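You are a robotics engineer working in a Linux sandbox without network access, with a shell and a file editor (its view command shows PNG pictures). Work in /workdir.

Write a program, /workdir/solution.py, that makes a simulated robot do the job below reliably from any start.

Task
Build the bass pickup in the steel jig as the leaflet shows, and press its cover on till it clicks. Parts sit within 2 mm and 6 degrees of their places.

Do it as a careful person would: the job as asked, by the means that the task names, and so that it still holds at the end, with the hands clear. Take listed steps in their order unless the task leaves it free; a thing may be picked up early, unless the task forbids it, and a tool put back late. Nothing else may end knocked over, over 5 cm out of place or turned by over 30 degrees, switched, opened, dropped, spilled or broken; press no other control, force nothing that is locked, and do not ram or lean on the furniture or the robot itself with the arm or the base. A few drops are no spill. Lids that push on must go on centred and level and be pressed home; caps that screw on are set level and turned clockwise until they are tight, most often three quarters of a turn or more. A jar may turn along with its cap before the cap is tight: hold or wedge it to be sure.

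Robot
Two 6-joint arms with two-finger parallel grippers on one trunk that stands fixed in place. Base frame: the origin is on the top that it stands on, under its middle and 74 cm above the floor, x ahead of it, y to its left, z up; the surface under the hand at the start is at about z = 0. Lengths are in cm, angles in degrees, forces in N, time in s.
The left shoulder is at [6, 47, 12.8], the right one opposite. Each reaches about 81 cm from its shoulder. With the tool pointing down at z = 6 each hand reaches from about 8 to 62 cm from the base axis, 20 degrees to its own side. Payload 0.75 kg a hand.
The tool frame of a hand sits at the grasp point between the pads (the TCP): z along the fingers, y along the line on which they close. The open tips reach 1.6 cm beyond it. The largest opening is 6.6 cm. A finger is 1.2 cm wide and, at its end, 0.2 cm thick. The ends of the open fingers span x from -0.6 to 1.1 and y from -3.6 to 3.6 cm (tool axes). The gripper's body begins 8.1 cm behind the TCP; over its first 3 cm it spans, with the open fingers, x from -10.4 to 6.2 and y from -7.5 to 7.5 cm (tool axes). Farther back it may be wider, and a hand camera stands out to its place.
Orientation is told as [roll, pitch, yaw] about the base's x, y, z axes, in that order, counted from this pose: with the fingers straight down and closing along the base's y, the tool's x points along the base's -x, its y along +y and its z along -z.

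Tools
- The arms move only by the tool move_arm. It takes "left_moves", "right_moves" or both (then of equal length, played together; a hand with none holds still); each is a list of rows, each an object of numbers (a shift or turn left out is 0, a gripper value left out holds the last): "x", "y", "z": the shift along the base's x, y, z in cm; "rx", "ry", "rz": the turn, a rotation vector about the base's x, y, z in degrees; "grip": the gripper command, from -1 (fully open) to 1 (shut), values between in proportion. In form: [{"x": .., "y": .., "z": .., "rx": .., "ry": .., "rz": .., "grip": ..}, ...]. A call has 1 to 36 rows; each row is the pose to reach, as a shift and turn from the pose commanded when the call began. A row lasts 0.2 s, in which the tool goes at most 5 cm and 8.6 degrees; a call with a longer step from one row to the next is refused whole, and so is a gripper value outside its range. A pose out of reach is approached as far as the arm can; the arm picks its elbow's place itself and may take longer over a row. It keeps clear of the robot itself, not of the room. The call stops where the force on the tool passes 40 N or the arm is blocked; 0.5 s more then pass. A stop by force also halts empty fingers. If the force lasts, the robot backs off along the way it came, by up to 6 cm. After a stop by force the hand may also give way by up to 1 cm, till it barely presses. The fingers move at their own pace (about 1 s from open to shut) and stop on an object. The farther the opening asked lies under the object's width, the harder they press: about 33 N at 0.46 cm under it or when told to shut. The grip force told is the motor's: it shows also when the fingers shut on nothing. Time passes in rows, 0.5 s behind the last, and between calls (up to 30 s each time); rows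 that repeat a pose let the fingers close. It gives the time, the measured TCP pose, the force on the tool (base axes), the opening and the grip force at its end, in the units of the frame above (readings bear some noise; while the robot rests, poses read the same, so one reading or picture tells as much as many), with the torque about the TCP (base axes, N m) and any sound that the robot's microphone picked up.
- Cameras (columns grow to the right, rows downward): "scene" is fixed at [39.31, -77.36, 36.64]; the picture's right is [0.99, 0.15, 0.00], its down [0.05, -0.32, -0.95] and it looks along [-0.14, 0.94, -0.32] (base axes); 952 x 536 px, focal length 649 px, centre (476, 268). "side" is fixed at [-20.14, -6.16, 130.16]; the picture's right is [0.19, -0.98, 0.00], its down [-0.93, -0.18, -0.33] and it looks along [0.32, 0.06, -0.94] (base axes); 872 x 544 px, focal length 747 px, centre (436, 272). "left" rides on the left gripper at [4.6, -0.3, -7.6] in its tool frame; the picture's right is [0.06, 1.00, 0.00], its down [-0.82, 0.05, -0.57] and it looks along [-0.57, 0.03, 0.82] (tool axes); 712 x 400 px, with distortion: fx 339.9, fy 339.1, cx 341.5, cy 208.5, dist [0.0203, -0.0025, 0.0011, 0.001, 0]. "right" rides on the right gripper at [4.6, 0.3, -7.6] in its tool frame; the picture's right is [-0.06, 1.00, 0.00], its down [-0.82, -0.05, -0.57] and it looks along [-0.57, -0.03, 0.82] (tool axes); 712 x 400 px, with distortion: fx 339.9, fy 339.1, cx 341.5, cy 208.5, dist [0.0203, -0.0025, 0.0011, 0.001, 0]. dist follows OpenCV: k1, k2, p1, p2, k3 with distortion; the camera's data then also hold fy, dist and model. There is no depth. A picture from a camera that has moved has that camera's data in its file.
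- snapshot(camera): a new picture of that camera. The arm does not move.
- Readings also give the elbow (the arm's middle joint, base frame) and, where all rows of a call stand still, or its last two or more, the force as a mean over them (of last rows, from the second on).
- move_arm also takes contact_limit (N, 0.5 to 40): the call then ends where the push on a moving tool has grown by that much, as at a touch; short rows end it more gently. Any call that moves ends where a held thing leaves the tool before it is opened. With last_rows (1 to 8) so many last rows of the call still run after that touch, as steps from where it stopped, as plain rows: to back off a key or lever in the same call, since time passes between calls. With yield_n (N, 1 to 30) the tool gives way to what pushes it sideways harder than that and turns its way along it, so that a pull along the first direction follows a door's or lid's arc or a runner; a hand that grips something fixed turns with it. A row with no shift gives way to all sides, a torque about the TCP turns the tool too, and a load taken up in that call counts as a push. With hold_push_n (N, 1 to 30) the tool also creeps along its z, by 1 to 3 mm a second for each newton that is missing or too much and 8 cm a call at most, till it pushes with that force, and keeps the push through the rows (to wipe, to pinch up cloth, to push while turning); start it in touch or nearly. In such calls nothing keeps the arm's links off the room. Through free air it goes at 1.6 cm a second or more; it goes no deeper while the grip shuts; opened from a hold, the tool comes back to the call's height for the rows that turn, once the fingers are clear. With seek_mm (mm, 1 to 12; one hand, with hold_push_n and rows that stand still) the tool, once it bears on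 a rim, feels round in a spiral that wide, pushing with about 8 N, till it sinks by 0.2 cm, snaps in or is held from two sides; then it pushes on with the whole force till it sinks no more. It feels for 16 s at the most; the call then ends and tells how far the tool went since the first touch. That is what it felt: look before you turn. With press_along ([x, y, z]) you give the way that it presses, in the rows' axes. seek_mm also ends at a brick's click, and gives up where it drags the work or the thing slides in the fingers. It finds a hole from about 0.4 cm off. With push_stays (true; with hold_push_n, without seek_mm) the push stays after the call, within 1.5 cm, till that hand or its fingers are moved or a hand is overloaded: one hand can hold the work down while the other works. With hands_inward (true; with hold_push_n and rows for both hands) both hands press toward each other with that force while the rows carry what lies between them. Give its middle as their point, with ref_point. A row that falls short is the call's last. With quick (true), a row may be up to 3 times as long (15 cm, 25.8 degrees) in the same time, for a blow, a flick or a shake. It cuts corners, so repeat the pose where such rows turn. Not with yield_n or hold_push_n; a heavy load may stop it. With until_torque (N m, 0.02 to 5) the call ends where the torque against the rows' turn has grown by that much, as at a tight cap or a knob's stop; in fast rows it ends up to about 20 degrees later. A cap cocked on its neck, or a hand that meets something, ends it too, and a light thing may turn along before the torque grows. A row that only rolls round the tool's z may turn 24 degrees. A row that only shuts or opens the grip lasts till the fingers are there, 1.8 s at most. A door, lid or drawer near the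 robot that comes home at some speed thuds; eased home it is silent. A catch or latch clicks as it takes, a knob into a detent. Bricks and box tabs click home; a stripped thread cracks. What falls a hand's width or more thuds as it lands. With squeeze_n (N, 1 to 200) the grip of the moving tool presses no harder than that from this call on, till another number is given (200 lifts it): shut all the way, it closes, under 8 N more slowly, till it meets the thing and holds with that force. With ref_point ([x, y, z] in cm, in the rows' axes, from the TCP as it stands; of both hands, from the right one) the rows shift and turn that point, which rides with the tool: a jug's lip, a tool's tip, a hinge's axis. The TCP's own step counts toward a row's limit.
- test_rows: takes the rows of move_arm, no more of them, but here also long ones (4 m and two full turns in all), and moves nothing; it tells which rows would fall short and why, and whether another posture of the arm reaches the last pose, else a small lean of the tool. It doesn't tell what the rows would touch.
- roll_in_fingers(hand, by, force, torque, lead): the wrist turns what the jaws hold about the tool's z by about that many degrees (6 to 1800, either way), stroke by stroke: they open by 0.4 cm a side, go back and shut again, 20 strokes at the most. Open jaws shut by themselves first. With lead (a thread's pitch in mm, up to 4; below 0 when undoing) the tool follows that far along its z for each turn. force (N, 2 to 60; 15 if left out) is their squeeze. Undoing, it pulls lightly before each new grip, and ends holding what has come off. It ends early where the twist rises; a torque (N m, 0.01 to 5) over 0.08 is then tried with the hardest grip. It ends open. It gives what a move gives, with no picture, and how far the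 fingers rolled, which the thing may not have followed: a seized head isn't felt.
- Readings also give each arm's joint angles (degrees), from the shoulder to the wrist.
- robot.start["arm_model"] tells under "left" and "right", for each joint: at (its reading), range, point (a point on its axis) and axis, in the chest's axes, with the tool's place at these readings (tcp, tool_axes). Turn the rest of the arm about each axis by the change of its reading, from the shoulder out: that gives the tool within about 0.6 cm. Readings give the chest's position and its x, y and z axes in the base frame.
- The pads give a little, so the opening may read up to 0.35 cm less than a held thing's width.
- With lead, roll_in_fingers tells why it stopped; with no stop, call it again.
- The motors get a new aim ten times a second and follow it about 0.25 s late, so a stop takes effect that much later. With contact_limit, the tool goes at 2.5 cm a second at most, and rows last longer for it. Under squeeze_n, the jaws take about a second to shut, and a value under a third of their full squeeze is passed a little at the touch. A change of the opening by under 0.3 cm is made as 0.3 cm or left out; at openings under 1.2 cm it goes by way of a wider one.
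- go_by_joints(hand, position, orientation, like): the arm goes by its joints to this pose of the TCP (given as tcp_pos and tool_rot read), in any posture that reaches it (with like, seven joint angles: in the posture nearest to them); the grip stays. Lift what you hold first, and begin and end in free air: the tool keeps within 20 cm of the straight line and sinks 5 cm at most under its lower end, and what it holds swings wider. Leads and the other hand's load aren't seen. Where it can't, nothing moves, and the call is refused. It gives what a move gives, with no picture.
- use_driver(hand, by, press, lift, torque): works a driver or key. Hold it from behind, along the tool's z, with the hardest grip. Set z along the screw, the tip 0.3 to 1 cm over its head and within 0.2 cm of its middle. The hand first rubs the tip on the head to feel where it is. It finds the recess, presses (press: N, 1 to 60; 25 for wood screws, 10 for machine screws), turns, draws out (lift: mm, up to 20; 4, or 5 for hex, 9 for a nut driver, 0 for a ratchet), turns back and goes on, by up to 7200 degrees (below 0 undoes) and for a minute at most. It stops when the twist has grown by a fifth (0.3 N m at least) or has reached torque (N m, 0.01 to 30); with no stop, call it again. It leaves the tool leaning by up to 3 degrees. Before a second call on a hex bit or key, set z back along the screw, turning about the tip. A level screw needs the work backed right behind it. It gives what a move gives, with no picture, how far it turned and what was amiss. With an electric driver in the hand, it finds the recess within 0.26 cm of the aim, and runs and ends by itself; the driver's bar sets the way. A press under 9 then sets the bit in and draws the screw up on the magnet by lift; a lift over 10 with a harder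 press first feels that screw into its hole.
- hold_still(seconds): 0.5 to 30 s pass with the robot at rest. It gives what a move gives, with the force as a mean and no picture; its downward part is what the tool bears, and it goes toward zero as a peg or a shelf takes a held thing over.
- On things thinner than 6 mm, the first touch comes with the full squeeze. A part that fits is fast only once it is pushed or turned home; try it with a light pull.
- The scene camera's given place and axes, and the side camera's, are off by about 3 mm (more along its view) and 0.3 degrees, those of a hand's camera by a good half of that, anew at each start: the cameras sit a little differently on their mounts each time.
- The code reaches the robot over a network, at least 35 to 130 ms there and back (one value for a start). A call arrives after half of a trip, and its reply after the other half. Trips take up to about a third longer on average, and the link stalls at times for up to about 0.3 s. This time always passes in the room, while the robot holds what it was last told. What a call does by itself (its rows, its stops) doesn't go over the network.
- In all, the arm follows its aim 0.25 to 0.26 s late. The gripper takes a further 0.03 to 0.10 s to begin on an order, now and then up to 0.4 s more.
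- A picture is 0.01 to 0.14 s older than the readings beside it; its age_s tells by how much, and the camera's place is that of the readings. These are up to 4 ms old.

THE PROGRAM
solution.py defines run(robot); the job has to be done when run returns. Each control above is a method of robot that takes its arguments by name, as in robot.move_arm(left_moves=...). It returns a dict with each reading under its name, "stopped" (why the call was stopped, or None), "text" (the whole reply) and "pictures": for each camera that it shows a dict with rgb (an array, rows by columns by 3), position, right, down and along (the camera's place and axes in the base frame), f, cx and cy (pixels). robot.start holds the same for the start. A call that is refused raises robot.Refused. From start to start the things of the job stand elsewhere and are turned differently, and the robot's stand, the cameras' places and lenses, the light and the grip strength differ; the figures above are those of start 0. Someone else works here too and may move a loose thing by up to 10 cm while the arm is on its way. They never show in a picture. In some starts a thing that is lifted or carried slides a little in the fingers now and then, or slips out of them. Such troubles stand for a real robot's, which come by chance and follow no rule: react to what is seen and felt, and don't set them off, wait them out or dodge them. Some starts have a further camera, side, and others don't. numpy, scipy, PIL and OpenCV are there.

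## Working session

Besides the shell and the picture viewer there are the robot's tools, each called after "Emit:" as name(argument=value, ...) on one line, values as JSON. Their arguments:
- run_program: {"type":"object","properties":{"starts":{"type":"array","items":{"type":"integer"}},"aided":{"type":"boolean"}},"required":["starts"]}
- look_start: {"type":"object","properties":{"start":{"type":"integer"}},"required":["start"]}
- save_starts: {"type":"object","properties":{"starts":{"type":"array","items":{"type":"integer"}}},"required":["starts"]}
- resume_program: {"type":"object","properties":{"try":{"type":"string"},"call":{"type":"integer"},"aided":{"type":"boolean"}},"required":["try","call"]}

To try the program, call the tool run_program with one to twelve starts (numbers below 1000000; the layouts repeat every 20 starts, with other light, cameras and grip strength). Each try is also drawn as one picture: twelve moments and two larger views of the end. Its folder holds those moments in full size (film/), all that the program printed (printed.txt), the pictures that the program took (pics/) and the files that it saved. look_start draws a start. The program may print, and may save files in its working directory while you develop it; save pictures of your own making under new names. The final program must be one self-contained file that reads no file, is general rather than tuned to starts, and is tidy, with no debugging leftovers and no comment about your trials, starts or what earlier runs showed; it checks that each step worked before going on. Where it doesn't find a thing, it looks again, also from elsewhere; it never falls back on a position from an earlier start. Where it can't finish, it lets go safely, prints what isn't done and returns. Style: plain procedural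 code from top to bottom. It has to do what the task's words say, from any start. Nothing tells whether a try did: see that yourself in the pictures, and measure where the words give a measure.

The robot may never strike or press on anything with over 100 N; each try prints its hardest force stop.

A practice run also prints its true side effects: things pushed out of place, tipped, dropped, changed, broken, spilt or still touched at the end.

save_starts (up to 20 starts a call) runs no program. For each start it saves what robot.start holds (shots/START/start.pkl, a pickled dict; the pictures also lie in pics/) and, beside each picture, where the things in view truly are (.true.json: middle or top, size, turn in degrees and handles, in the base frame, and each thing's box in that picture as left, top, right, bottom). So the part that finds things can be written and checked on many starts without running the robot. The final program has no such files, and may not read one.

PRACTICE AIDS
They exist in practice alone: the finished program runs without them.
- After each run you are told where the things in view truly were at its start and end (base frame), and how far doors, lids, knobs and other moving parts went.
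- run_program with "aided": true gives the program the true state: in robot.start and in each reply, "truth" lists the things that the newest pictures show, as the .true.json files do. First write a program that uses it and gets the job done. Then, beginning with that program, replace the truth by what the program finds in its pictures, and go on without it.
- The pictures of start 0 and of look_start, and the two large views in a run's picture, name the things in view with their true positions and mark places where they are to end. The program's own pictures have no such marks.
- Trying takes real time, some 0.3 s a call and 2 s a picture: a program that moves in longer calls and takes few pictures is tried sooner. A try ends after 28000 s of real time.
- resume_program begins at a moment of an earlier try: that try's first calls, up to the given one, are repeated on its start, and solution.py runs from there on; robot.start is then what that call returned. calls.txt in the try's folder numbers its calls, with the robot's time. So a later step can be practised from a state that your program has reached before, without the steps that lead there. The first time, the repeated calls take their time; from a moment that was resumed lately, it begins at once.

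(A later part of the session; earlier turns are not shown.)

View /workdir/tmp/v.png

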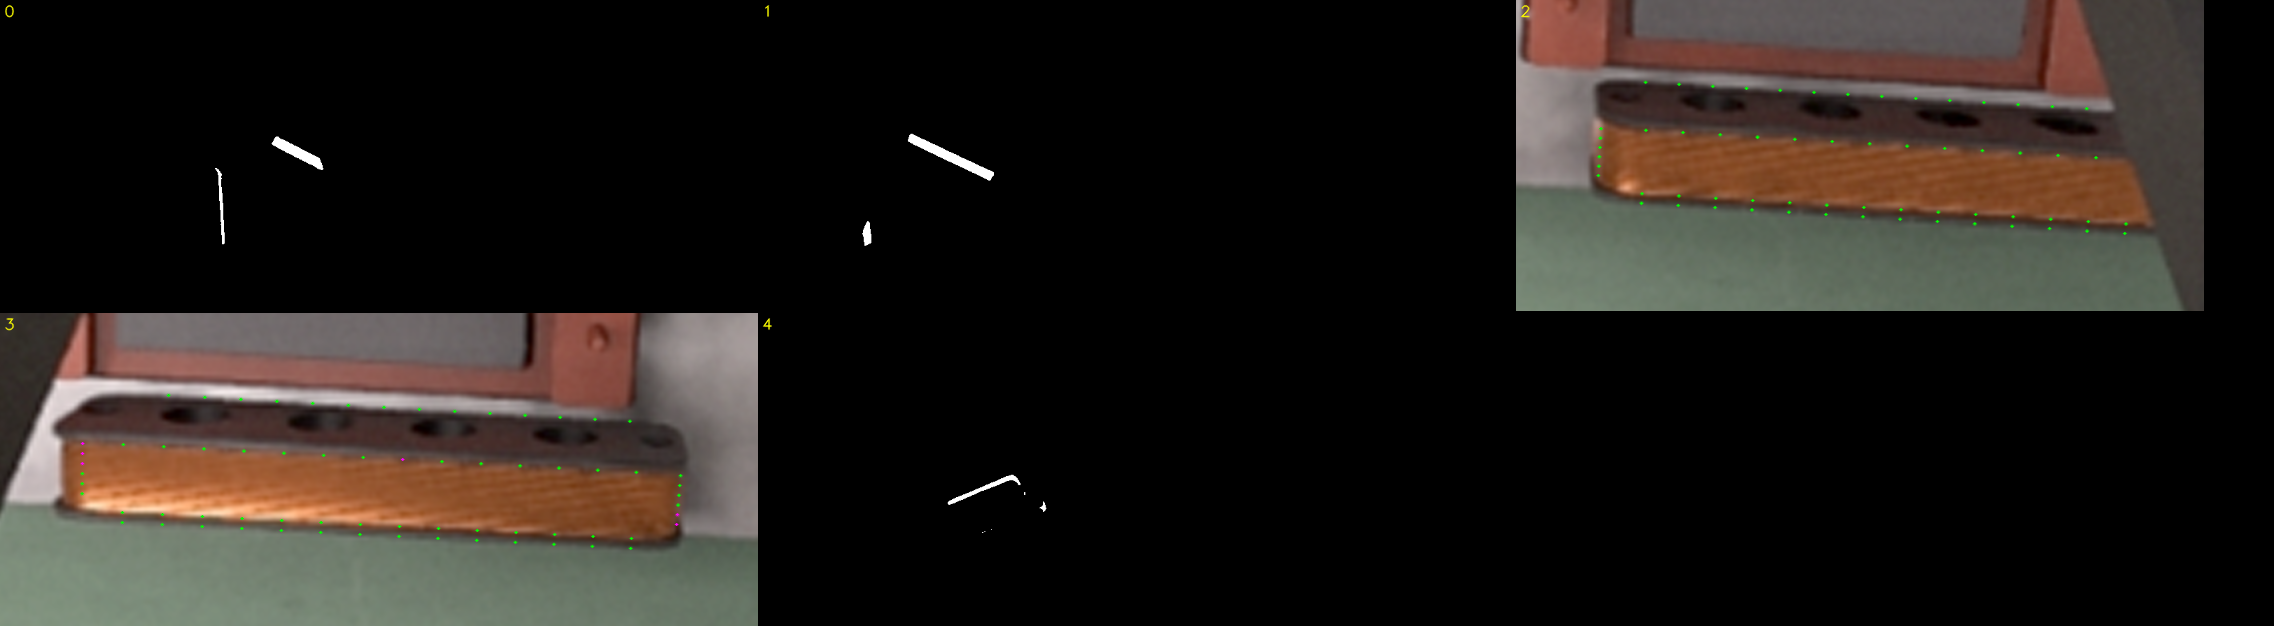

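```bash
cd /workdir; ls; wc -l parts/*; cat parts/p1*; cat parts/p2*
```

```text
__pycache__
ba.py
build.py
cr.py
dbg.py
dev.py
dev_wrapper.py
e1.py
e2.py
e3.py
e4.py
e5.py
e6.py
ed.py
ev.py
exp1.py
harness.py
kin.py
kin0.py
lf.sh
lg.py
models.py
mont.py
mot.py
parts
parts_c5
parts_c8
parts_c9
parts_old
pics
plot.py
prog.py
runs
shots
solution.py
st.py
start0
sv.py
t1.py
t10.py
t11.py
t12.py
t13.py
t14.py
t15.py
t16.py
t17.py
t18.py
t19.py
t2.py
t20.py
t21.py
t22.py
t23.py
t24.py
t25.py
t26.py
t27.py
t28.py
t29.py
t3.py
t30.py
t31.py
t32.py
t33.py
t34.py
t35.py
t36.py
t37.py
t38.py
t39.py
t4.py
t40.py
t41.py
t42.py
t43.py
t44.py
t45.py
t46.py
t47.py
t48.py
t49.py
t5.py
t50.py
t51.py
t52.py
t53.py
t54.py
t55.py
t56.py
t57.py
t58.py
t59.py
t6.py
t7.py
t8.py
t9.py
tmp
vis.py
x_dip.py
  185 parts/p1_geometry.py
  196 parts/p2_motion.py
  307 parts/p3_vision.py
  293 parts/p4_finder.py
  235 parts/p5_planning.py
   97 parts/p6_survey.py
  586 parts/p7_build.py
 1899 total
"""Builds the bass pickup in its jig: base plate, two bars, two coils, eight poles, cover.

Lengths are in cm. A pose is a 4 x 4 matrix. A part's frame sits in the middle of its
underside, with x along its length and z up.
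"""
import cv2
import numpy as np
from scipy.spatial.transform import Rotation

SIDE = {"left": 1, "right": -1}
TOOL_DOWN = np.diag([-1.0, 1.0, -1.0, 1.0])
UPPER_ARM, FOREARM, HAND, ELBOW_SET = 30.594, 30.0, 20.0, 11.31

state = {}
arms = {}


class Trouble(Exception):
    """A step did not go as planned."""


# ---------------------------------------------------------------- poses

def turn(axis, degrees):
    """Poses turned about axis 0, 1 or 2."""
    angle = np.radians(degrees)
    pose = np.tile(np.eye(4), np.shape(angle) + (1, 1))
    i, j = (axis + 1) % 3, (axis + 2) % 3
    pose[..., i, i] = pose[..., j, j] = np.cos(angle)
    pose[..., j, i] = np.sin(angle)
    pose[..., i, j] = -np.sin(angle)
    return pose


def shift(x=0.0, y=0.0, z=0.0):
    offset = np.stack(np.broadcast_arrays(x, y, z), -1)
    pose = np.tile(np.eye(4), offset.shape[:-1] + (1, 1))
    pose[..., :3, 3] = offset
    return pose


def invert(pose):
    return np.linalg.inv(pose)


def apply(pose, points):
    return np.asarray(points) @ np.swapaxes(pose[..., :3, :3], -1, -2) + pose[..., None, :3, 3]


def from_twist(twist):
    """The pose for a shift and a rotation vector (radians)."""
    pose = shift(*twist[:3])
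    pose[:3, :3] = cv2.Rodrigues(np.array(twist[3:], float))[0]
    return pose


def to_twist(pose):
    return np.concatenate([pose[..., :3, 3], Rotation.from_matrix(pose[..., :3, :3]).as_rotvec()], -1)


def heading(pose):
    return np.degrees(np.arctan2(pose[1, 0], pose[0, 0]))


def tilt(pose):
    return np.degrees(np.arccos(np.clip(pose[..., 2, 2], -1, 1)))


def unit(vector):
    return vector / (np.linalg.norm(vector, axis=-1, keepdims=True) + 1e-12)


def grid(*axes):
    return [a.ravel() for a in np.meshgrid(*axes, indexing="ij")]


# ---------------------------------------------------------------- arm model

def shoulder(hand):
    return shift(6, 47 * SIDE[hand], 12.8)


def forward(hand, q):
    """The tool pose that six joint angles give on an ideal arm."""
    q, sign = np.moveaxis(q, -1, 0), -SIDE[hand]
    return (shoulder(hand) @ turn(2, sign * q[0]) @ turn(1, q[1] + ELBOW_SET) @ shift(z=UPPER_ARM)
            @ turn(1, q[2] - ELBOW_SET) @ shift(z=FOREARM) @ turn(2, sign * q[3]) @ turn(1, q[4])
            @ turn(2, sign * q[5]) @ shift(z=HAND))


def backward(hand, tool):
    """The joint angles of an ideal arm for a tool pose."""
    x, y, z = np.moveaxis(tool[..., :3, 3] - HAND * tool[..., :3, 2] - shoulder(hand)[:3, 3], -1, 0)
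    bend = np.arccos(np.clip((x * x + y * y + z * z - UPPER_ARM ** 2 - FOREARM ** 2)
                             / (2 * UPPER_ARM * FOREARM), -1, 1))
    lean = np.arctan2(np.hypot(x, y), z) - np.arctan2(FOREARM * np.sin(bend), UPPER_ARM + FOREARM * np.cos(bend))
    waist, lean, bend = np.degrees([np.arctan2(y, x), lean, bend])
    wrist = turn(1, -lean - bend) @ turn(2, -waist) @ tool
    roll, spin = np.degrees([np.arctan2(wrist[..., 1, 2], wrist[..., 0, 2]),
                             np.arctan2(wrist[..., 2, 1], -wrist[..., 2, 0])])
    sign = -SIDE[hand]
    return np.stack([sign * waist, lean - ELBOW_SET, bend + ELBOW_SET, sign * roll, tilt(wrist), sign * spin], -1)


def weight_load(q):
    """How hard the arm's own weight loads the shoulder and the elbow (about 1 at work)."""
    elbow = np.sin(np.radians(q[..., 1] + q[..., 2]))
    return np.stack([0.92 * np.sin(np.radians(q[..., 1] + ELBOW_SET)) + 0.6 * elbow, elbow], -1)


# What is unknown about each arm, with its likely size: six joint offsets and the bending of
# two joints (degrees), then the twists of the arm's foot and of its camera.
ARM_DOUBT = np.array([2, 1, 1, 3, 2, 4, 0.5, 0.5,
                      0.15, 0.15, 0.15, 0.002, 0.002, 0.002,
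                      0.2, 0.2, 0.35, 0.004, 0.004, 0.004])


def joint_error(q, errors):
    error = errors[:6] + np.zeros_like(q)
    error[..., 1:3] += errors[6:8] * (weight_load(q) - 1)
    return error


def foot_error(hand, errors):
    return shoulder(hand) @ from_twist(errors[8:14]) @ invert(shoulder(hand))


def tool_pose(hand, q, errors=None):
    """Where the tool truly is when the joints read q."""
    errors = arms[hand]["errors"] if errors is None else errors
    return foot_error(hand, errors) @ forward(hand, q + joint_error(q, errors))


def joints_for(hand, tool):
    """What the joints read when the tool truly is at this pose."""
    errors = arms[hand]["errors"]
    q = backward(hand, invert(foot_error(hand, errors)) @ tool)
    return q - joint_error(q - errors[:6], errors)


def camera_mount(hand, errors=None):
    errors = arms[hand]["errors"] if errors is None else errors
    return arms[hand]["mount"] @ from_twist(errors[14:])


def camera_pose(view):
    return tool_pose(view["hand"], view["q"]) @ camera_mount(view["hand"])


def jig_pose(place=None):
    x, y, yaw = state["jig"] if place is None else place
    return shift(x, y) @ turn(2, yaw)


def sighting_misses(values):
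    """How far each sighting is, in its own doubt, from what a guess of the jig's place and the arms' errors gives."""
    misses = []
    for hand, errors in zip(SIDE, values[3:].reshape(2, -1)):
        to_camera = invert(camera_mount(hand, errors))
        for seen, weight in arms[hand]["finger sightings"]:
            misses.append(weight @ to_twist(invert(seen) @ to_camera))
        if arms[hand]["jig sightings"]:
            q, seen, weight = (np.array(column) for column in zip(*arms[hand]["jig sightings"]))
            expected = to_camera @ invert(tool_pose(hand, q, errors)) @ jig_pose(values[:3])
            misses.append((weight @ to_twist(invert(seen) @ expected)[..., None])[..., 0])
    return np.vstack(misses)


def calibrate():
    """Updates the jig's place and the errors of both arms, trusting a sighting the less the worse it fits."""
    values = np.concatenate([state["jig"]] + [arms[hand]["errors"] for hand in SIDE])
    scale = np.concatenate([[30, 30, 100], ARM_DOUBT, ARM_DOUBT])
    for _ in range(2):
        misses = sighting_misses(values).ravel()
        slope = np.array([sighting_misses(values + step).ravel() - misses for step in np.diag(scale * 1e-5)]) / 1e-5
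        astray, step = np.append([0, 0, 0], values[3:]) / scale, np.zeros(len(values))
        for _ in range(6):
            trust = np.repeat((1 + np.square(misses - step @ slope).reshape(-1, 6).sum(1) / 40) ** -0.5, 6)
            step = np.linalg.solve(slope * trust @ slope.T + np.eye(len(values)), slope * trust @ misses + astray)
        values = values - scale * step
    state["jig"] = values[:3]
    for hand, errors in zip(SIDE, values[3:].reshape(2, -1)):
        arms[hand]["errors"] = errors


# ---------------------------------------------------------------- motion

WIDEST = 6.6
SHOULDER = 1
JOINT_LOW = np.array([-65, -90, 24, -150, 12, -172])
JOINT_HIGH = np.array([76.4, 66, 170, 150, 123, 172])
FARTHEST_LOW, FARTHEST_HIGH = JOINT_LOW - 4, JOINT_HIGH + [0.4, 2, 4, 4, 2, 2]


def read_pose(hand):
    reply = state["reply"]
    pose = shift(*reply[hand + "_tcp_pos"])
    pose[:3, :3] = Rotation.from_euler("xyz", reply[hand + "_tool_rot"], degrees=True).as_matrix()
    return pose @ TOOL_DOWN


def read_joints(hand):
    return backward(hand, read_pose(hand))


def read_opening(hand):
    return state["reply"][hand + "_gripper_width"]


def tool_now(hand):
    return tool_pose(hand, read_joints(hand))


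def slack(q):
    """The command lead that just bears the arm's weight, and the further lead that friction takes up."""
    load = weight_load(q)[0]
    return np.array([0, -0.95 * load, -0.4, 0, 0, 0]), np.array([0.03, 0.45 + 0.5 * abs(load), 0.12, 0, 0, 0])


def as_row(start, pose):
    step = np.concatenate([pose[:3, 3] - start[:3, 3], np.degrees(to_twist(pose @ invert(start))[3:])])
    return dict(zip(("x", "y", "z", "rx", "ry", "rz"), map(float, step)))


def set_command(hand, q):
    """Commands the arm outright to q, close to where it stands, after which its commanded pose is known."""
    robot, pose = state["robot"], forward(hand, q)
    angles = Rotation.from_matrix((pose @ TOOL_DOWN)[:3, :3]).as_euler("xyz", degrees=True)
    try:
        state["reply"] = robot.go_by_joints(hand=hand, position=pose[:3, 3].tolist(), orientation=angles.tolist())
    except robot.Refused as refusal:
        print(refusal)
    arms[hand].update(command=q, lead=np.zeros(6), way=np.zeros(6))


def back_off(hand):
    """Lifts the hand a little after a call that left its commanded pose unknown."""
    state["reply"] = state["robot"].move_arm(**{hand + "_moves": [{"z": z} for z in (1.0, 2.5, 4.0, 4.0)]})
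    q = np.clip(read_joints(hand), JOINT_LOW, JOINT_HIGH - 1)
    set_command(hand, q + slack(q)[0])


def send(hand, commands, opening=None, **options):
    """Plays joint commands as rows of tool poses."""
    arm, poses = arms[hand], []
    start, last = forward(hand, arm["command"]), arm["command"]
    for command in commands:
        path = forward(hand, np.linspace(last, command, 13))
        step = np.linalg.norm(to_twist(invert(path[:-1]) @ path[1:]).reshape(-1, 2, 3), axis=2)
        count = int(12 * (step / [4.5, 0.125]).max()) + 1
        poses += list(forward(hand, np.linspace(last, command, count + 1)[1:]))
        last = command
    while poses:
        rows = []
        for pose in poses[:36]:
            row = as_row(start, pose)
            if np.linalg.norm([row["rx"], row["ry"], row["rz"]]) > 80:
                break
            rows.append(row if opening is None else dict(row, grip=float(1 - 2 * min(opening, WIDEST) / WIDEST)))
        reply = state["reply"] = state["robot"].move_arm(**{hand + "_moves": rows}, **options)
        start, poses = poses[len(rows) - 1], poses[len(rows):]
        if reply["stopped"] or "out of reach" in reply["text"] or \
                np.linalg.norm(read_pose(hand)[:3, 3] - start[:3, 3]) > 4:
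            arm["refused"].append(read_joints(hand))
            back_off(hand)
            raise Trouble("the %s arm was stopped: %s" % (hand, reply["stopped"] or "it fell short"))
    arm["command"] = last


def follow(hand, path, opening=None, learn=0.5):
    """Moves through joint readings, leading each joint by its sag and friction.

    The move ends with a small shake of the shoulder's command, which lets the joints come to
    rest close to their aim. What they still miss is added to the lead.
    """
    arm, last, commands = arms[hand], read_joints(hand), []
    for q in path:
        arm["way"] = np.where(abs(q - last) > 0.02, np.sign(q - last), arm["way"] * [1, 0, 1, 1, 1, 1])
        sag, friction = slack(q)
        way = arm["way"][1]
        lead = sag + arm["lead"] + arm["way"] * friction + [0, arm["shoulder lead"][way], 0, 0, 0, 0]
        if way and not commands:
            commands.append(last + lead)
        commands.append(q + lead)
        last = q
    rest, shake = commands[-1].copy(), np.array([0, 0.4, 0, 0, 0, 0])
    rest[1] = last[1] + sag[1]
    commands = commands + commands[-1:] if way else commands[:-1]
    send(hand, commands + [rest - shake, rest + shake, rest], opening)
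    miss = learn * np.clip(last - read_joints(hand), -0.5, 0.5)
    arm["lead"] = np.clip(arm["lead"] + miss * [1, 0, 1, 1, 1, 1], -0.8, 0.8)
    if way:
        arm["shoulder lead"][way] = np.clip(arm["shoulder lead"][way] + miss[1], -1, 1)


def reachable(q):
    return np.all((q > FARTHEST_LOW) & (q < FARTHEST_HIGH), -1)


def glide(hand, goal, opening=None, pace=1.5, learn=0.5):
    """Moves the tool along a straight line and slows down toward its end."""
    start = tool_now(hand)
    twist = to_twist(invert(start) @ goal)
    count = int(max(np.linalg.norm(twist[:3]) / pace, np.linalg.norm(twist[3:]) / 0.08)) + 2
    shares = 1 - (1 - np.arange(1, count + 1) / count) ** 1.6
    path = joints_for(hand, np.array([start @ from_twist(twist * share) for share in shares]))
    if not reachable(path[-1]):
        raise Trouble("the %s arm cannot reach there" % hand)
    follow(hand, np.clip(path, FARTHEST_LOW, FARTHEST_HIGH), opening, learn)


def gap(tools, tool, point):
    """How far a point that rides with the tool, and the tool's turn, are from where other poses put them."""
    return np.concatenate([((tools - tool) @ np.append(point, 1))[..., :3], to_twist(tools @ invert(tool))[..., 3:]], -1)


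def joint_step(hand, goal, point, still=()):
    """The turns of all but some still joints that bring a point of the tool to where the goal pose puts it."""
    q, weight = read_joints(hand), np.array([1, 1, 0.6, 2, 2, 4])
    tool, moves = tool_pose(hand, q), np.delete(np.eye(6), still, 0)
    slope = gap(tool_pose(hand, q + 0.01 * moves), tool, point) / 0.01 * weight
    return np.linalg.lstsq(slope.T, gap(goal, tool, point) * weight, rcond=None)[0] @ moves


def creep(hand, step, rows=1, learn=0):
    """Turns the joints by a small step, keeping the lead that they have now."""
    q, arm = read_joints(hand), arms[hand]
    sag, friction = slack(q)
    arm["lead"] = np.clip((arm["command"] - q - sag - arm["way"] * friction) * [1, 0, 1, 1, 1, 1], -0.8, 0.8)
    follow(hand, np.minimum(np.linspace(q, q + step, rows + 1)[1:], FARTHEST_HIGH), learn=learn)


def settle(hand, goal, point, across, upright, tries=2):
    """Creeps until a point that rides with the tool is where the goal pose puts it.

    Small errors are left to the light joints, since the shoulder sticks. Returns the miss.
    """
    for attempt in range(tries + 1):
        miss = gap(goal, tool_now(hand), point)
        if attempt == tries or (np.hypot(*miss[:2]) + 3 * max(abs(miss[5]) - 0.004, 0) < across
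                                and abs(miss[2]) < upright and np.hypot(*miss[3:5]) < 0.025):
            return miss
        step = joint_step(hand, goal, point)
        if abs(step[SHOULDER]) < 0.3:
            step = joint_step(hand, goal, point, [SHOULDER]) * (0.6 if np.linalg.norm(miss[:3]) < 0.12 else 0.8)
        creep(hand, np.clip(step, -3, 3), learn=0.5 if step[SHOULDER] else 0)


def dip(hand, goal, learn=0.0):
    """Lowers the tool straight down to a pose, with each joint led by what it needs while it slides that way."""
    if joints_for(hand, goal)[SHOULDER] < read_joints(hand)[SHOULDER] - 0.15:
        glide(hand, shift(z=0.6) @ goal)
    arm, depth = arms[hand], max(tool_now(hand)[2, 3] - goal[2, 3], 0)
    path = joints_for(hand, shift(z=np.linspace(depth, 0, int(depth / 0.25) + 2)) @ goal)
    if not reachable(path[-1]):
        raise Trouble("the %s arm cannot reach there" % hand)
    sag, friction = slack(path[-1])
    arm["way"] = np.sign(path[-1] - read_joints(hand))
    lead = sag + friction * [arm["way"][0], 1, 1, 0, 0, 0] + arm["dip lead"]
    send(hand, [*path, path[-1]] + lead)
    arm["dip lead"] = np.clip(arm["dip lead"] + learn * np.clip(path[-1] - read_joints(hand), -0.4, 0.4), -0.8, 0.8)


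def set_opening(hand, opening, rows=4, **options):
    send(hand, [arms[hand]["command"]] * rows, opening, **options)


def wake(robot):
    state.clear()
    state.update(robot=robot, reply=robot.start, working="left", things=[], built=[], boards=[], offset=np.eye(4),
                 leaflet=(MAP_X[-1], MAP_Y[0], MAP_Y[-1]))
    for hand in SIDE:
        arms[hand] = {"errors": np.zeros(len(ARM_DOUBT)), "shoulder lead": {-1: -0.2, 0: 0.0, 1: -0.1},
                      "dip lead": np.array([0, -0.14, 0.33, 0.07, -0.21, -0.08]),
                      "mount": invert(read_pose(hand)) @ picture_pose(robot.start["pictures"][hand]),
                      "finger sightings": [], "jig sightings": [], "refused": [], "table tone": np.array([-0.24, -0.2, 4.7])}
    for hand in SIDE:
        q = read_joints(hand)
        set_command(hand, q + slack(q)[0])
```

```bash
cd /workdir; cat parts/p3*; 
```

```text
# ---------------------------------------------------------------- edge models
# An edge point is a row of position, direction, shade and side. Outlines run anticlockwise.
# The shade tells which side of the edge is darker, the side from where alone it shows.

INSIDE, OUTSIDE = 1, -1


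def edge_line(start, end, count, shade=0, side=0):
    start, end = np.array(start, float), np.array(end, float)
    share = (np.arange(count)[:, None] + 0.5) / count
    return np.c_[start + (end - start) * share, np.tile([*unit(end - start), shade, side], (count, 1))]


def edge_sides(x, y, z, half_x, half_y, count, shade=0, side=0):
    return np.vstack([edge_line([x - sign * half_x, y - sign * half_y, z], [x + sign * half_x, y - sign * half_y, z],
                                count, shade, side) for sign in (1, -1)])


def edge_ends(x, y, z, half_x, half_y, count, shade=0, side=0):
    return np.vstack([edge_line([x + sign * half_x, y - sign * half_y, z], [x + sign * half_x, y + sign * half_y, z],
                                count, shade, side) for sign in (1, -1)])


def edge_rectangle(z, half_x, half_y, corner, spacing=0.45, shade=0, side=0):
    return np.vstack([edge_sides(0, 0, z, half_x - corner, half_y, int(2 * half_x / spacing) + 2, shade, side),
                      edge_ends(0, 0, z, half_x, half_y - corner, int(2 * half_y / spacing) + 2, shade, side)])


def edge_circle(x, y, z, radius, count, shade=0, side=0):
    angle = np.arange(count) * 2 * np.pi / count
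    return np.c_[x + radius * np.cos(angle), y + radius * np.sin(angle), np.full(count, z),
                 -np.sin(angle), np.cos(angle), np.tile([0, shade, side], (count, 1))]


def block(x, y, half_x, half_y, bottom, top):
    return [x - half_x, y - half_y, bottom, x + half_x, y + half_y, top]


def model(edges, blocks, slips=()):
    """A shape: its edges, the blocks that hide edges, and the shifts by which a fit of it may go astray."""
    return {"edges": np.vstack(edges), "blocks": np.array(blocks, float).reshape(-1, 6), "slips": slips}


def lengthwise(*steps):
    return shift(np.outer(steps, [1, -1]).ravel())


ROWS = (1.175, -1.175)
HOLES = (-2.7, -0.9, 0.9, 2.7)
PINS = (-4.05, 4.05)
FLOOR, DECK, LEDGE = 0.27, 0.65, 1.05
SIZE = {"jig": (14.4, 9.0, 2.0), "plate": (9.2, 4.6, LEDGE), "bar": (6.0, 1.2, 0.8), "coil": (9.0, 2.2, 1.3),
        "upright coil": (9.0, 1.3, 2.2), "pole": (0.95, 0.95, 1.8), "lying pole": (1.8, 0.95, 0.95),
        "cover": (9.7, 5.1, 2.3)}
MODELS = {
    "jig": model([edge_rectangle(2, 7.2, 4.49, 0.4, 0.6), edge_rectangle(2, 4.745, 2.447, 0.2, shade=INSIDE)],
                 [block(0, 0, 7.2, 4.5, 0, 1.7)]),
    "plate": model([edge_ends(0, 0, LEDGE, 4.6, 2.05, 12), edge_sides(0, 0, DECK, 3.2, 2.3, 18),
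                    edge_ends(0, 0, LEDGE, 3.42, 2.05, 16, INSIDE), edge_ends(0, 0, DECK, 3.42, 2.05, 10, OUTSIDE, INSIDE),
                    edge_rectangle(0, 4.6, 2.3, 0.3, 0.9, side=OUTSIDE)]
                   + [edge_sides(x, 0, LEDGE, 0.35, 2.3, 4) for x in (-4.0, 4.0)]
                   + [edge_ends(0, y, DECK - 0.07, 3.035, 0.5, 4, INSIDE, INSIDE) for y in ROWS]
                   + [edge_ends(0, y, FLOOR, 3.035, 0.5, 4, OUTSIDE, INSIDE) for y in ROWS]
                   + [edge_sides(0, y, FLOOR, 2.8, 0.63, 10, OUTSIDE, INSIDE) for y in ROWS]
                   + [edge_sides(0, y, DECK, 2.8, 0.725, 10, INSIDE) for y in ROWS]
                   + [edge_circle(x, y, LEDGE, 0.15, 20, INSIDE, OUTSIDE) for x in PINS for y in ROWS],
                   [block(0, 0, 4.6, 2.3, 0, FLOOR), block(0, 0, 4.6, 0.44, 0, DECK)]
                   + [block(0, y, 4.6, 0.195, 0, DECK) for y in (-2.105, 2.105)]
                   + [block(x, 0, 0.59, 2.3, 0, LEDGE) for x in (-4.01, 4.01)]
                   + [block(x, y, 0.15, 0.15, 0, 1.8) for x in PINS for y in ROWS], lengthwise(0.2, 0.6, 1.2)),
    "bar": model([edge_sides(0, 0, 0.8, 2.8, 0.6, 18), edge_ends(0, 0, 0.8, 3, 0.5, 7),
                  edge_rectangle(0, 3, 0.6, 0.1, side=OUTSIDE)], [block(0, 0, 3, 0.6, 0, 0.8)],
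                 lengthwise(0.2, 0.4, 0.6, 0.8, 1.0, 1.2)),
    "coil": model([edge_sides(0, 0, 1.27, 3.9, 1.097, 20), edge_ends(0, 0, 1.27, 4.5, 0.55, 7),
                   edge_rectangle(0, 4.5, 1.1, 0.55, 0.9, side=OUTSIDE)]
                  + [edge_circle(x, 0, 1.3, 0.57, 14, INSIDE, OUTSIDE) for x in HOLES]
                  + [edge_circle(x, 0, 1.22, 0.49, 12, INSIDE, INSIDE) for x in HOLES]
                  + [edge_circle(x, 0, 1.3, 0.182, 8) for x in PINS],
                  [block(0, 0, 4.5, 1.1, 0, 1.2)], lengthwise(0.2, 0.4, 0.9, 1.8)),
    "upright coil": model([edge_sides(0, 0, 2.2, 3.9, 0.65, 14, side=INSIDE), edge_sides(0, 0, 2.2, 3.9, 0.5, 14, OUTSIDE),
                           edge_ends(0, 0, 1.85, 4.3, 0.45, 6), edge_sides(0, 0, 0, 3.9, 0.65, 14, side=OUTSIDE)],
                          [block(0, 0, 4.2, 0.65, 0, 2.1)], lengthwise(0.3, 0.6, 1.0)),
    "pole": model([edge_circle(0, 0, 1.8, 0.41, 24)], [block(0, 0, 0.42, 0.42, 0, 1.8)]),
    "lying pole": model([edge_rectangle(0.475, 0.9, 0.475, 0.1)], [block(0, 0, 0.9, 0.475, 0, 0.95)]),
    "cover": model([edge_rectangle(2.3, 4.85, 2.55, 0.35), edge_rectangle(0, 4.85, 2.55, 0.35, 0.7, side=OUTSIDE)]
                   + [edge_circle(x, y, 2.3, 0.535, 12, INSIDE) for x in HOLES for y in ROWS],
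                   [block(0, 0, 4.85, 2.55, 0, 2.3)], lengthwise(0.2, 1.8)),
}
POLE_TOP = model([edge_circle(0, 0, 1.8, 0.41, 32), edge_circle(0, 0, 1.735, 0.475, 24, side=INSIDE)], [])
HELD_POLE = model([POLE_TOP["edges"], edge_circle(0, 0, 0.065, 0.475, 40, side=OUTSIDE)]
                  + [edge_line([0, y, 0.15], [0, y, 0.9], 4) for y in (-0.475, 0.475)], [])

# The corners of a fingertip and the ways in which the finger's edges run up from them, in the
# tool frame, for the finger on the +y side of a shut gripper.
TIP_FRONT, TIP_BACK = np.array([0.84, 0.0, 1.6]), np.array([-0.125, 0.0, 1.6])
UP_FRONT, UP_BACK = np.array([0.205, 0.416, -1.0]), np.array([-0.348, 0.093, -1.0])
TIP_THICKNESS = np.array([0.0, 0.296, 0.0])
PINCH = (TIP_FRONT + TIP_BACK) / 2


def on_finger(points, opening, side):
    return (np.asarray(points) + [0, opening / 2, 0]) * [1, side, 1]


def finger_model(opening):
    lines = ((TIP_FRONT + TIP_THICKNESS + 3 * UP_FRONT, TIP_FRONT + TIP_THICKNESS + 0.3 * UP_FRONT, 14),
             (0.85 * TIP_FRONT + 0.15 * TIP_BACK, 0.15 * TIP_FRONT + 0.85 * TIP_BACK, 8),
             (TIP_BACK + 0.3 * UP_BACK, TIP_BACK + 3 * UP_BACK, 14))
    return model([edge_line(*on_finger(ends, opening, side), count, side)
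                  for *ends, count in lines for side in (1, -1)], [])


def block_corners(box):
    return np.stack(grid(box[[0, 3]], box[[1, 4]], box[[2, 5]]), 1)


# ---------------------------------------------------------------- pictures

def picture_pose(picture):
    pose = shift(*picture["position"])
    left, _, right = np.linalg.svd(np.c_[picture["right"], picture["down"], picture["along"]])
    pose[:3, :3] = left @ right
    return pose


def project(view, points):
    """The pixels of points given in the camera's frame."""
    depth = np.maximum(points[..., 2], 0.3)
    x, y = points[..., 0] / depth, points[..., 1] / depth
    k1, k2, p1, p2, k3 = view["dist"]
    r = np.minimum(x * x + y * y, 3)
    grow = 1 + r * (k1 + r * (k2 + r * k3))
    return np.stack([x * grow + 2 * p1 * x * y + p2 * (r + 2 * x * x),
                     y * grow + p1 * (r + 2 * y * y) + 2 * p2 * x * y], -1) * view["focal"] + view["centre"]


def without(view, outlines, margin):
    """The view with the hulls of some point sets (in the camera's frame) masked out."""
    covered = np.zeros_like(view["free"])
    for points in outlines:
        cv2.fillConvexPoly(covered, cv2.convexHull(np.round(project(view, points)).astype(np.int32)), 1)
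    covered = cv2.dilate(covered, cv2.getStructuringElement(cv2.MORPH_ELLIPSE, (2 * margin + 1,) * 2))
    return dict(view, free=view["free"] & (1 - covered))


def make_view(hand, picture):
    opening, image = read_opening(hand), picture["rgb"].astype(np.float32)
    smooth = cv2.blur(image, (1, 3))
    view = {"hand": hand, "q": read_joints(hand), "opening": opening, "image": image, "cache": {},
            "grain": np.median(np.linalg.norm(smooth[:, 2:] - smooth[:, :-2], axis=2)),
            "focal": np.array([picture["f"], picture.get("fy", picture["f"])]),
            "centre": np.array([picture["cx"], picture["cy"]]), "dist": picture.get("dist", np.zeros(5)),
            "free": np.ones(picture["rgb"].shape[:2], np.uint8)}
    blade = [TIP_FRONT, TIP_BACK, TIP_FRONT + TIP_THICKNESS, TIP_FRONT + TIP_THICKNESS + 6 * UP_FRONT,
             TIP_BACK + 7 * UP_BACK, TIP_FRONT + 7 * UP_FRONT * [1, 0.22, 1]]
    carriage = [[2.8, 0.55, -4.5], [2.8, 3.2, -4.5], [2.0, 0.45, -3.6], [0.5, 0.6, -6.5], [0.5, 3.2, -6.5]]
    to_camera = invert(camera_mount(hand))
    return without(view, [apply(to_camera, on_finger(points, opening, side))
                          for points in (blade, carriage) for side in (1, -1)], 4)


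def look(hand):
    return make_view(hand, state["robot"].snapshot(camera=hand)["pictures"][hand])


def hidden(blocks, points, eye):
    """Which points lie behind one of the blocks, seen from the eye."""
    if not len(blocks):
        return np.zeros(len(points), bool)
    ray = eye - points
    ray = np.where(abs(ray) < 1e-9, 1e-9, ray)
    low, high = (blocks[:, None, :3] + 0.035 - points) / ray, (blocks[:, None, 3:] - 0.035 - points) / ray
    enter, leave = np.minimum(low, high).max(2), np.maximum(low, high).min(2)
    return ((leave > np.maximum(enter, 0)) & (enter < 1)).any(0)


def edges_in_view(view, shape, pose):
    """The edge points of a shape that face the camera, with their pixels and directions there."""
    edges, eye = shape["edges"], invert(pose)[:3, 3]
    edges = edges[edges[:, 7] * np.cross(edges[:, 3:6], eye - edges[:, :3])[:, 2] >= 0]
    edges = edges[~hidden(shape["blocks"], edges[:, :3], eye)]
    if "screen" in view:
        camera, blocks = view["screen"]
        edges = edges[~hidden(blocks, apply(camera @ pose, edges[:, :3]), camera[:3, 3])]
    pixels = project(view, apply(pose, edges[:, :3]))
    return edges, pixels, unit(project(view, apply(pose, edges[:, :3] + 0.01 * edges[:, 3:6])) - pixels)


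def is_free(view, pixels):
    height, width = view["free"].shape
    x, y = np.moveaxis(np.round(pixels).astype(int), -1, 0)
    inside = (x > 2) & (x < width - 3) & (y > 2) & (y < height - 3)
    return inside & (view["free"][np.clip(y, 0, height - 1), np.clip(x, 0, width - 1)] > 0)


def measure_edges(view, shape, pose, reach):
    """Looks across each edge of a shape for the picture's edge: points, normals, offsets, contrasts."""
    edges, pixels, along = edges_in_view(view, shape, pose)
    keep = is_free(view, pixels)
    edges, pixels, along = edges[keep], pixels[keep], along[keep]
    normal = np.c_[-along[:, 1], along[:, 0]]
    if not len(edges):
        return edges[:, :3], normal, np.zeros(0), np.zeros(0)
    steps = np.arange(-reach - 1.5, reach + 1.6, 0.5)
    profile = sum(cv2.remap(view["image"], ((pixels + side * along)[:, None] + steps[:, None] * normal[:, None])
                            .astype(np.float32), None, cv2.INTER_CUBIC, borderMode=cv2.BORDER_REPLICATE)
                  for side in (-1, 0, 1)) / 3
    change, steps = profile[:, 3:] - profile[:, :-3], (steps[3:] + steps[:-3]) / 2
    contrast = np.maximum(np.linalg.norm(change, axis=2) - 1.4 * view["grain"], 0) / (profile.mean((1, 2))[:, None] + 30)
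    contrast[edges[:, 6:7] * change.sum(2) < 0] = 0
    middle = contrast[:, 1:-1]
    peaks = (middle >= contrast[:, :-2]) & (middle > contrast[:, 2:]) & (middle > 0.015)
    merit = peaks * np.sqrt(middle) * np.exp(-0.5 * (steps[1:-1] / (0.6 * reach)) ** 2)
    best, index = merit.argmax(1) + 1, np.arange(len(edges))
    before, at, after = (contrast[index, best + k] for k in (-1, 0, 1))
    offset = steps[best] + np.clip(0.25 * (before - after) / np.minimum(before - 2 * at + after, -1e-9), -0.5, 0.5)
    return edges[:, :3], normal, offset, np.where(merit.max(1) > 0, at, 0)


def edge_slopes(view, shape, pose, reach):
    """For each edge point in view: how its offset in the picture changes with the pose, that offset, and its contrast."""
    points, normal, offset, contrast = measure_edges(view, shape, pose, reach)
    seen = apply(pose, points)
    pull = normal * view["focal"] / seen[:, 2:]
    pull = np.c_[pull, -(pull * seen[:, :2]).sum(1) / seen[:, 2]] @ pose[:3, :3]
    return np.c_[pull, np.cross(points, pull), offset, contrast]


def fit(view, shape, pose, doubt, pivot=(0, 0, 0), reaches=(6, 4, 3, 2, 2), others=()):
    """Fits a shape's pose in the camera's frame to the edges in a view, and in others given with their camera's offset.

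    doubt is the likely error of the given pose, as a twist about a pivot in the shape's frame. The result
    tells the pose, how many edge points were in view and which share of them the pictures bear out.
    """
    expected, lever = pose, np.eye(6)
    lever[:3, 3:] = np.cross(np.eye(3), pivot).T
    prior = lever.T @ np.diag(1 / np.square(doubt)) @ lever
    for reach in reaches:
        rows = np.vstack([edge_slopes(each, shape, frame @ pose, reach) for each, frame in [(view, np.eye(4)), *others]])
        slope, offset, contrast = rows[:, :6], rows[:, 6], rows[:, 7]
        step, astray = np.zeros(6), to_twist(invert(expected) @ pose)
        for scale in (0.5 * reach, 0.3 * reach, max(0.2 * reach, 0.5)):
            weight = np.minimum(contrast / 0.15, 1) / (1 + ((offset - slope @ step) / scale) ** 2) ** 2
            knowledge = (slope.T * weight) @ slope + prior
            step = np.linalg.solve(knowledge, slope.T @ (weight * offset) - prior @ astray)
        pose = pose @ from_twist(step)
    agree = np.minimum(contrast / 0.05, 1) * (abs(offset - slope @ step) < 0.8)
    return {"pose": pose, "count": len(rows), "share": agree.sum() / max(len(rows), 1), "knowledge": knowledge}


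def edge_maps(view):
    """How near each pixel is to an edge, for eight directions of the edge."""
    if "edges" not in view["cache"]:
        image = cv2.GaussianBlur(view["image"], (0, 0), 1.0)
        dx, dy = cv2.Sobel(image, -1, 1, 0) / 8, cv2.Sobel(image, -1, 0, 1) / 8
        xx, xy, yy = (dx * dx).sum(2), (dx * dy).sum(2), (dy * dy).sum(2)
        contrast = np.sqrt(xx + yy) / (cv2.GaussianBlur(image.mean(2), (0, 0), 3) + 30)
        strength, angle = np.clip((contrast - 0.012) / 0.05, 0, 1), 0.5 * np.arctan2(2 * xy, xx - yy)
        view["cache"]["edges"] = np.array([
            cv2.GaussianBlur(cv2.dilate((strength * np.cos(angle - k * np.pi / 8) ** 8).astype(np.float32),
                                        np.ones((3, 3))), (0, 0), 1.2) for k in range(8)])
    return view["cache"]["edges"]


def slide(view, shape, poses, radius, count):
    """Slides each pose across the picture and returns the few that match its edges best."""
    maps, found = edge_maps(view), []
    steps = np.arange(-radius, radius + 1, 2)
    offsets = np.stack(grid(steps, steps), 1)
    for pose in poses:
        _, pixels, along = edges_in_view(view, shape, pose)
        direction = np.round(np.arctan2(-along[:, 0], along[:, 1]) / (np.pi / 8)).astype(int) % 8
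        moved = np.round(pixels[:, None] + offsets).astype(int)
        free = is_free(view, moved)
        moved *= free[..., None]
        score = (maps[direction[:, None], moved[..., 1], moved[..., 0]] * free).sum(0) / (free.sum(0) + 0.2 * len(pixels) + 0.1)
        score = score.astype(np.float32).reshape(len(steps), -1)
        peaks = np.flatnonzero(score == cv2.dilate(score, np.ones((5, 5))))
        for k in peaks[np.argsort(-score.ravel()[peaks])[:2]]:
            sideways = np.append(offsets[k] / view["focal"] * pose[2, 3], 0)
            found.append((score.ravel()[k], shift(*sideways) @ pose))
    return [pose for _, pose in sorted(found, key=lambda entry: -entry[0])[:count]]


def merit(match):
    return match["share"] * match["count"] / (match["count"] + 10)


def unslipped(view, shape, match, doubt, pivot=(0, 0, 0)):
    """A fit, or a clearly better one a little way off: a long shape's sides match wherever its ends are."""
    rivals = [fit(view, shape, match["pose"] @ slip, doubt, pivot, (4, 3, 2, 2)) for slip in shape["slips"]]
    return max([match] + [rival for rival in rivals if merit(rival) > 1.05 * merit(match)], key=merit)


def locate(view, shape, poses, doubt, radius, count=4, pivot=(0, 0, 0)):
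    """The best fit of a shape near any of some guessed poses."""
    fits = [fit(view, shape, pose, doubt, pivot, (4, 3, 2, 2)) for pose in slide(view, shape, poses, radius, count)]
    return unslipped(view, shape, max(fits, key=merit), doubt, pivot)


def track(view, shape, poses, doubt, radius, pivot=(0, 0, 0)):
    """The fit of a shape at the first pose, unless one farther off is clearly better."""
    near = fit(view, shape, poses[0], doubt, pivot)
    far = locate(view, shape, poses, doubt, radius, 3, pivot)
    return far if merit(far) > 1.1 * merit(near) else near
```

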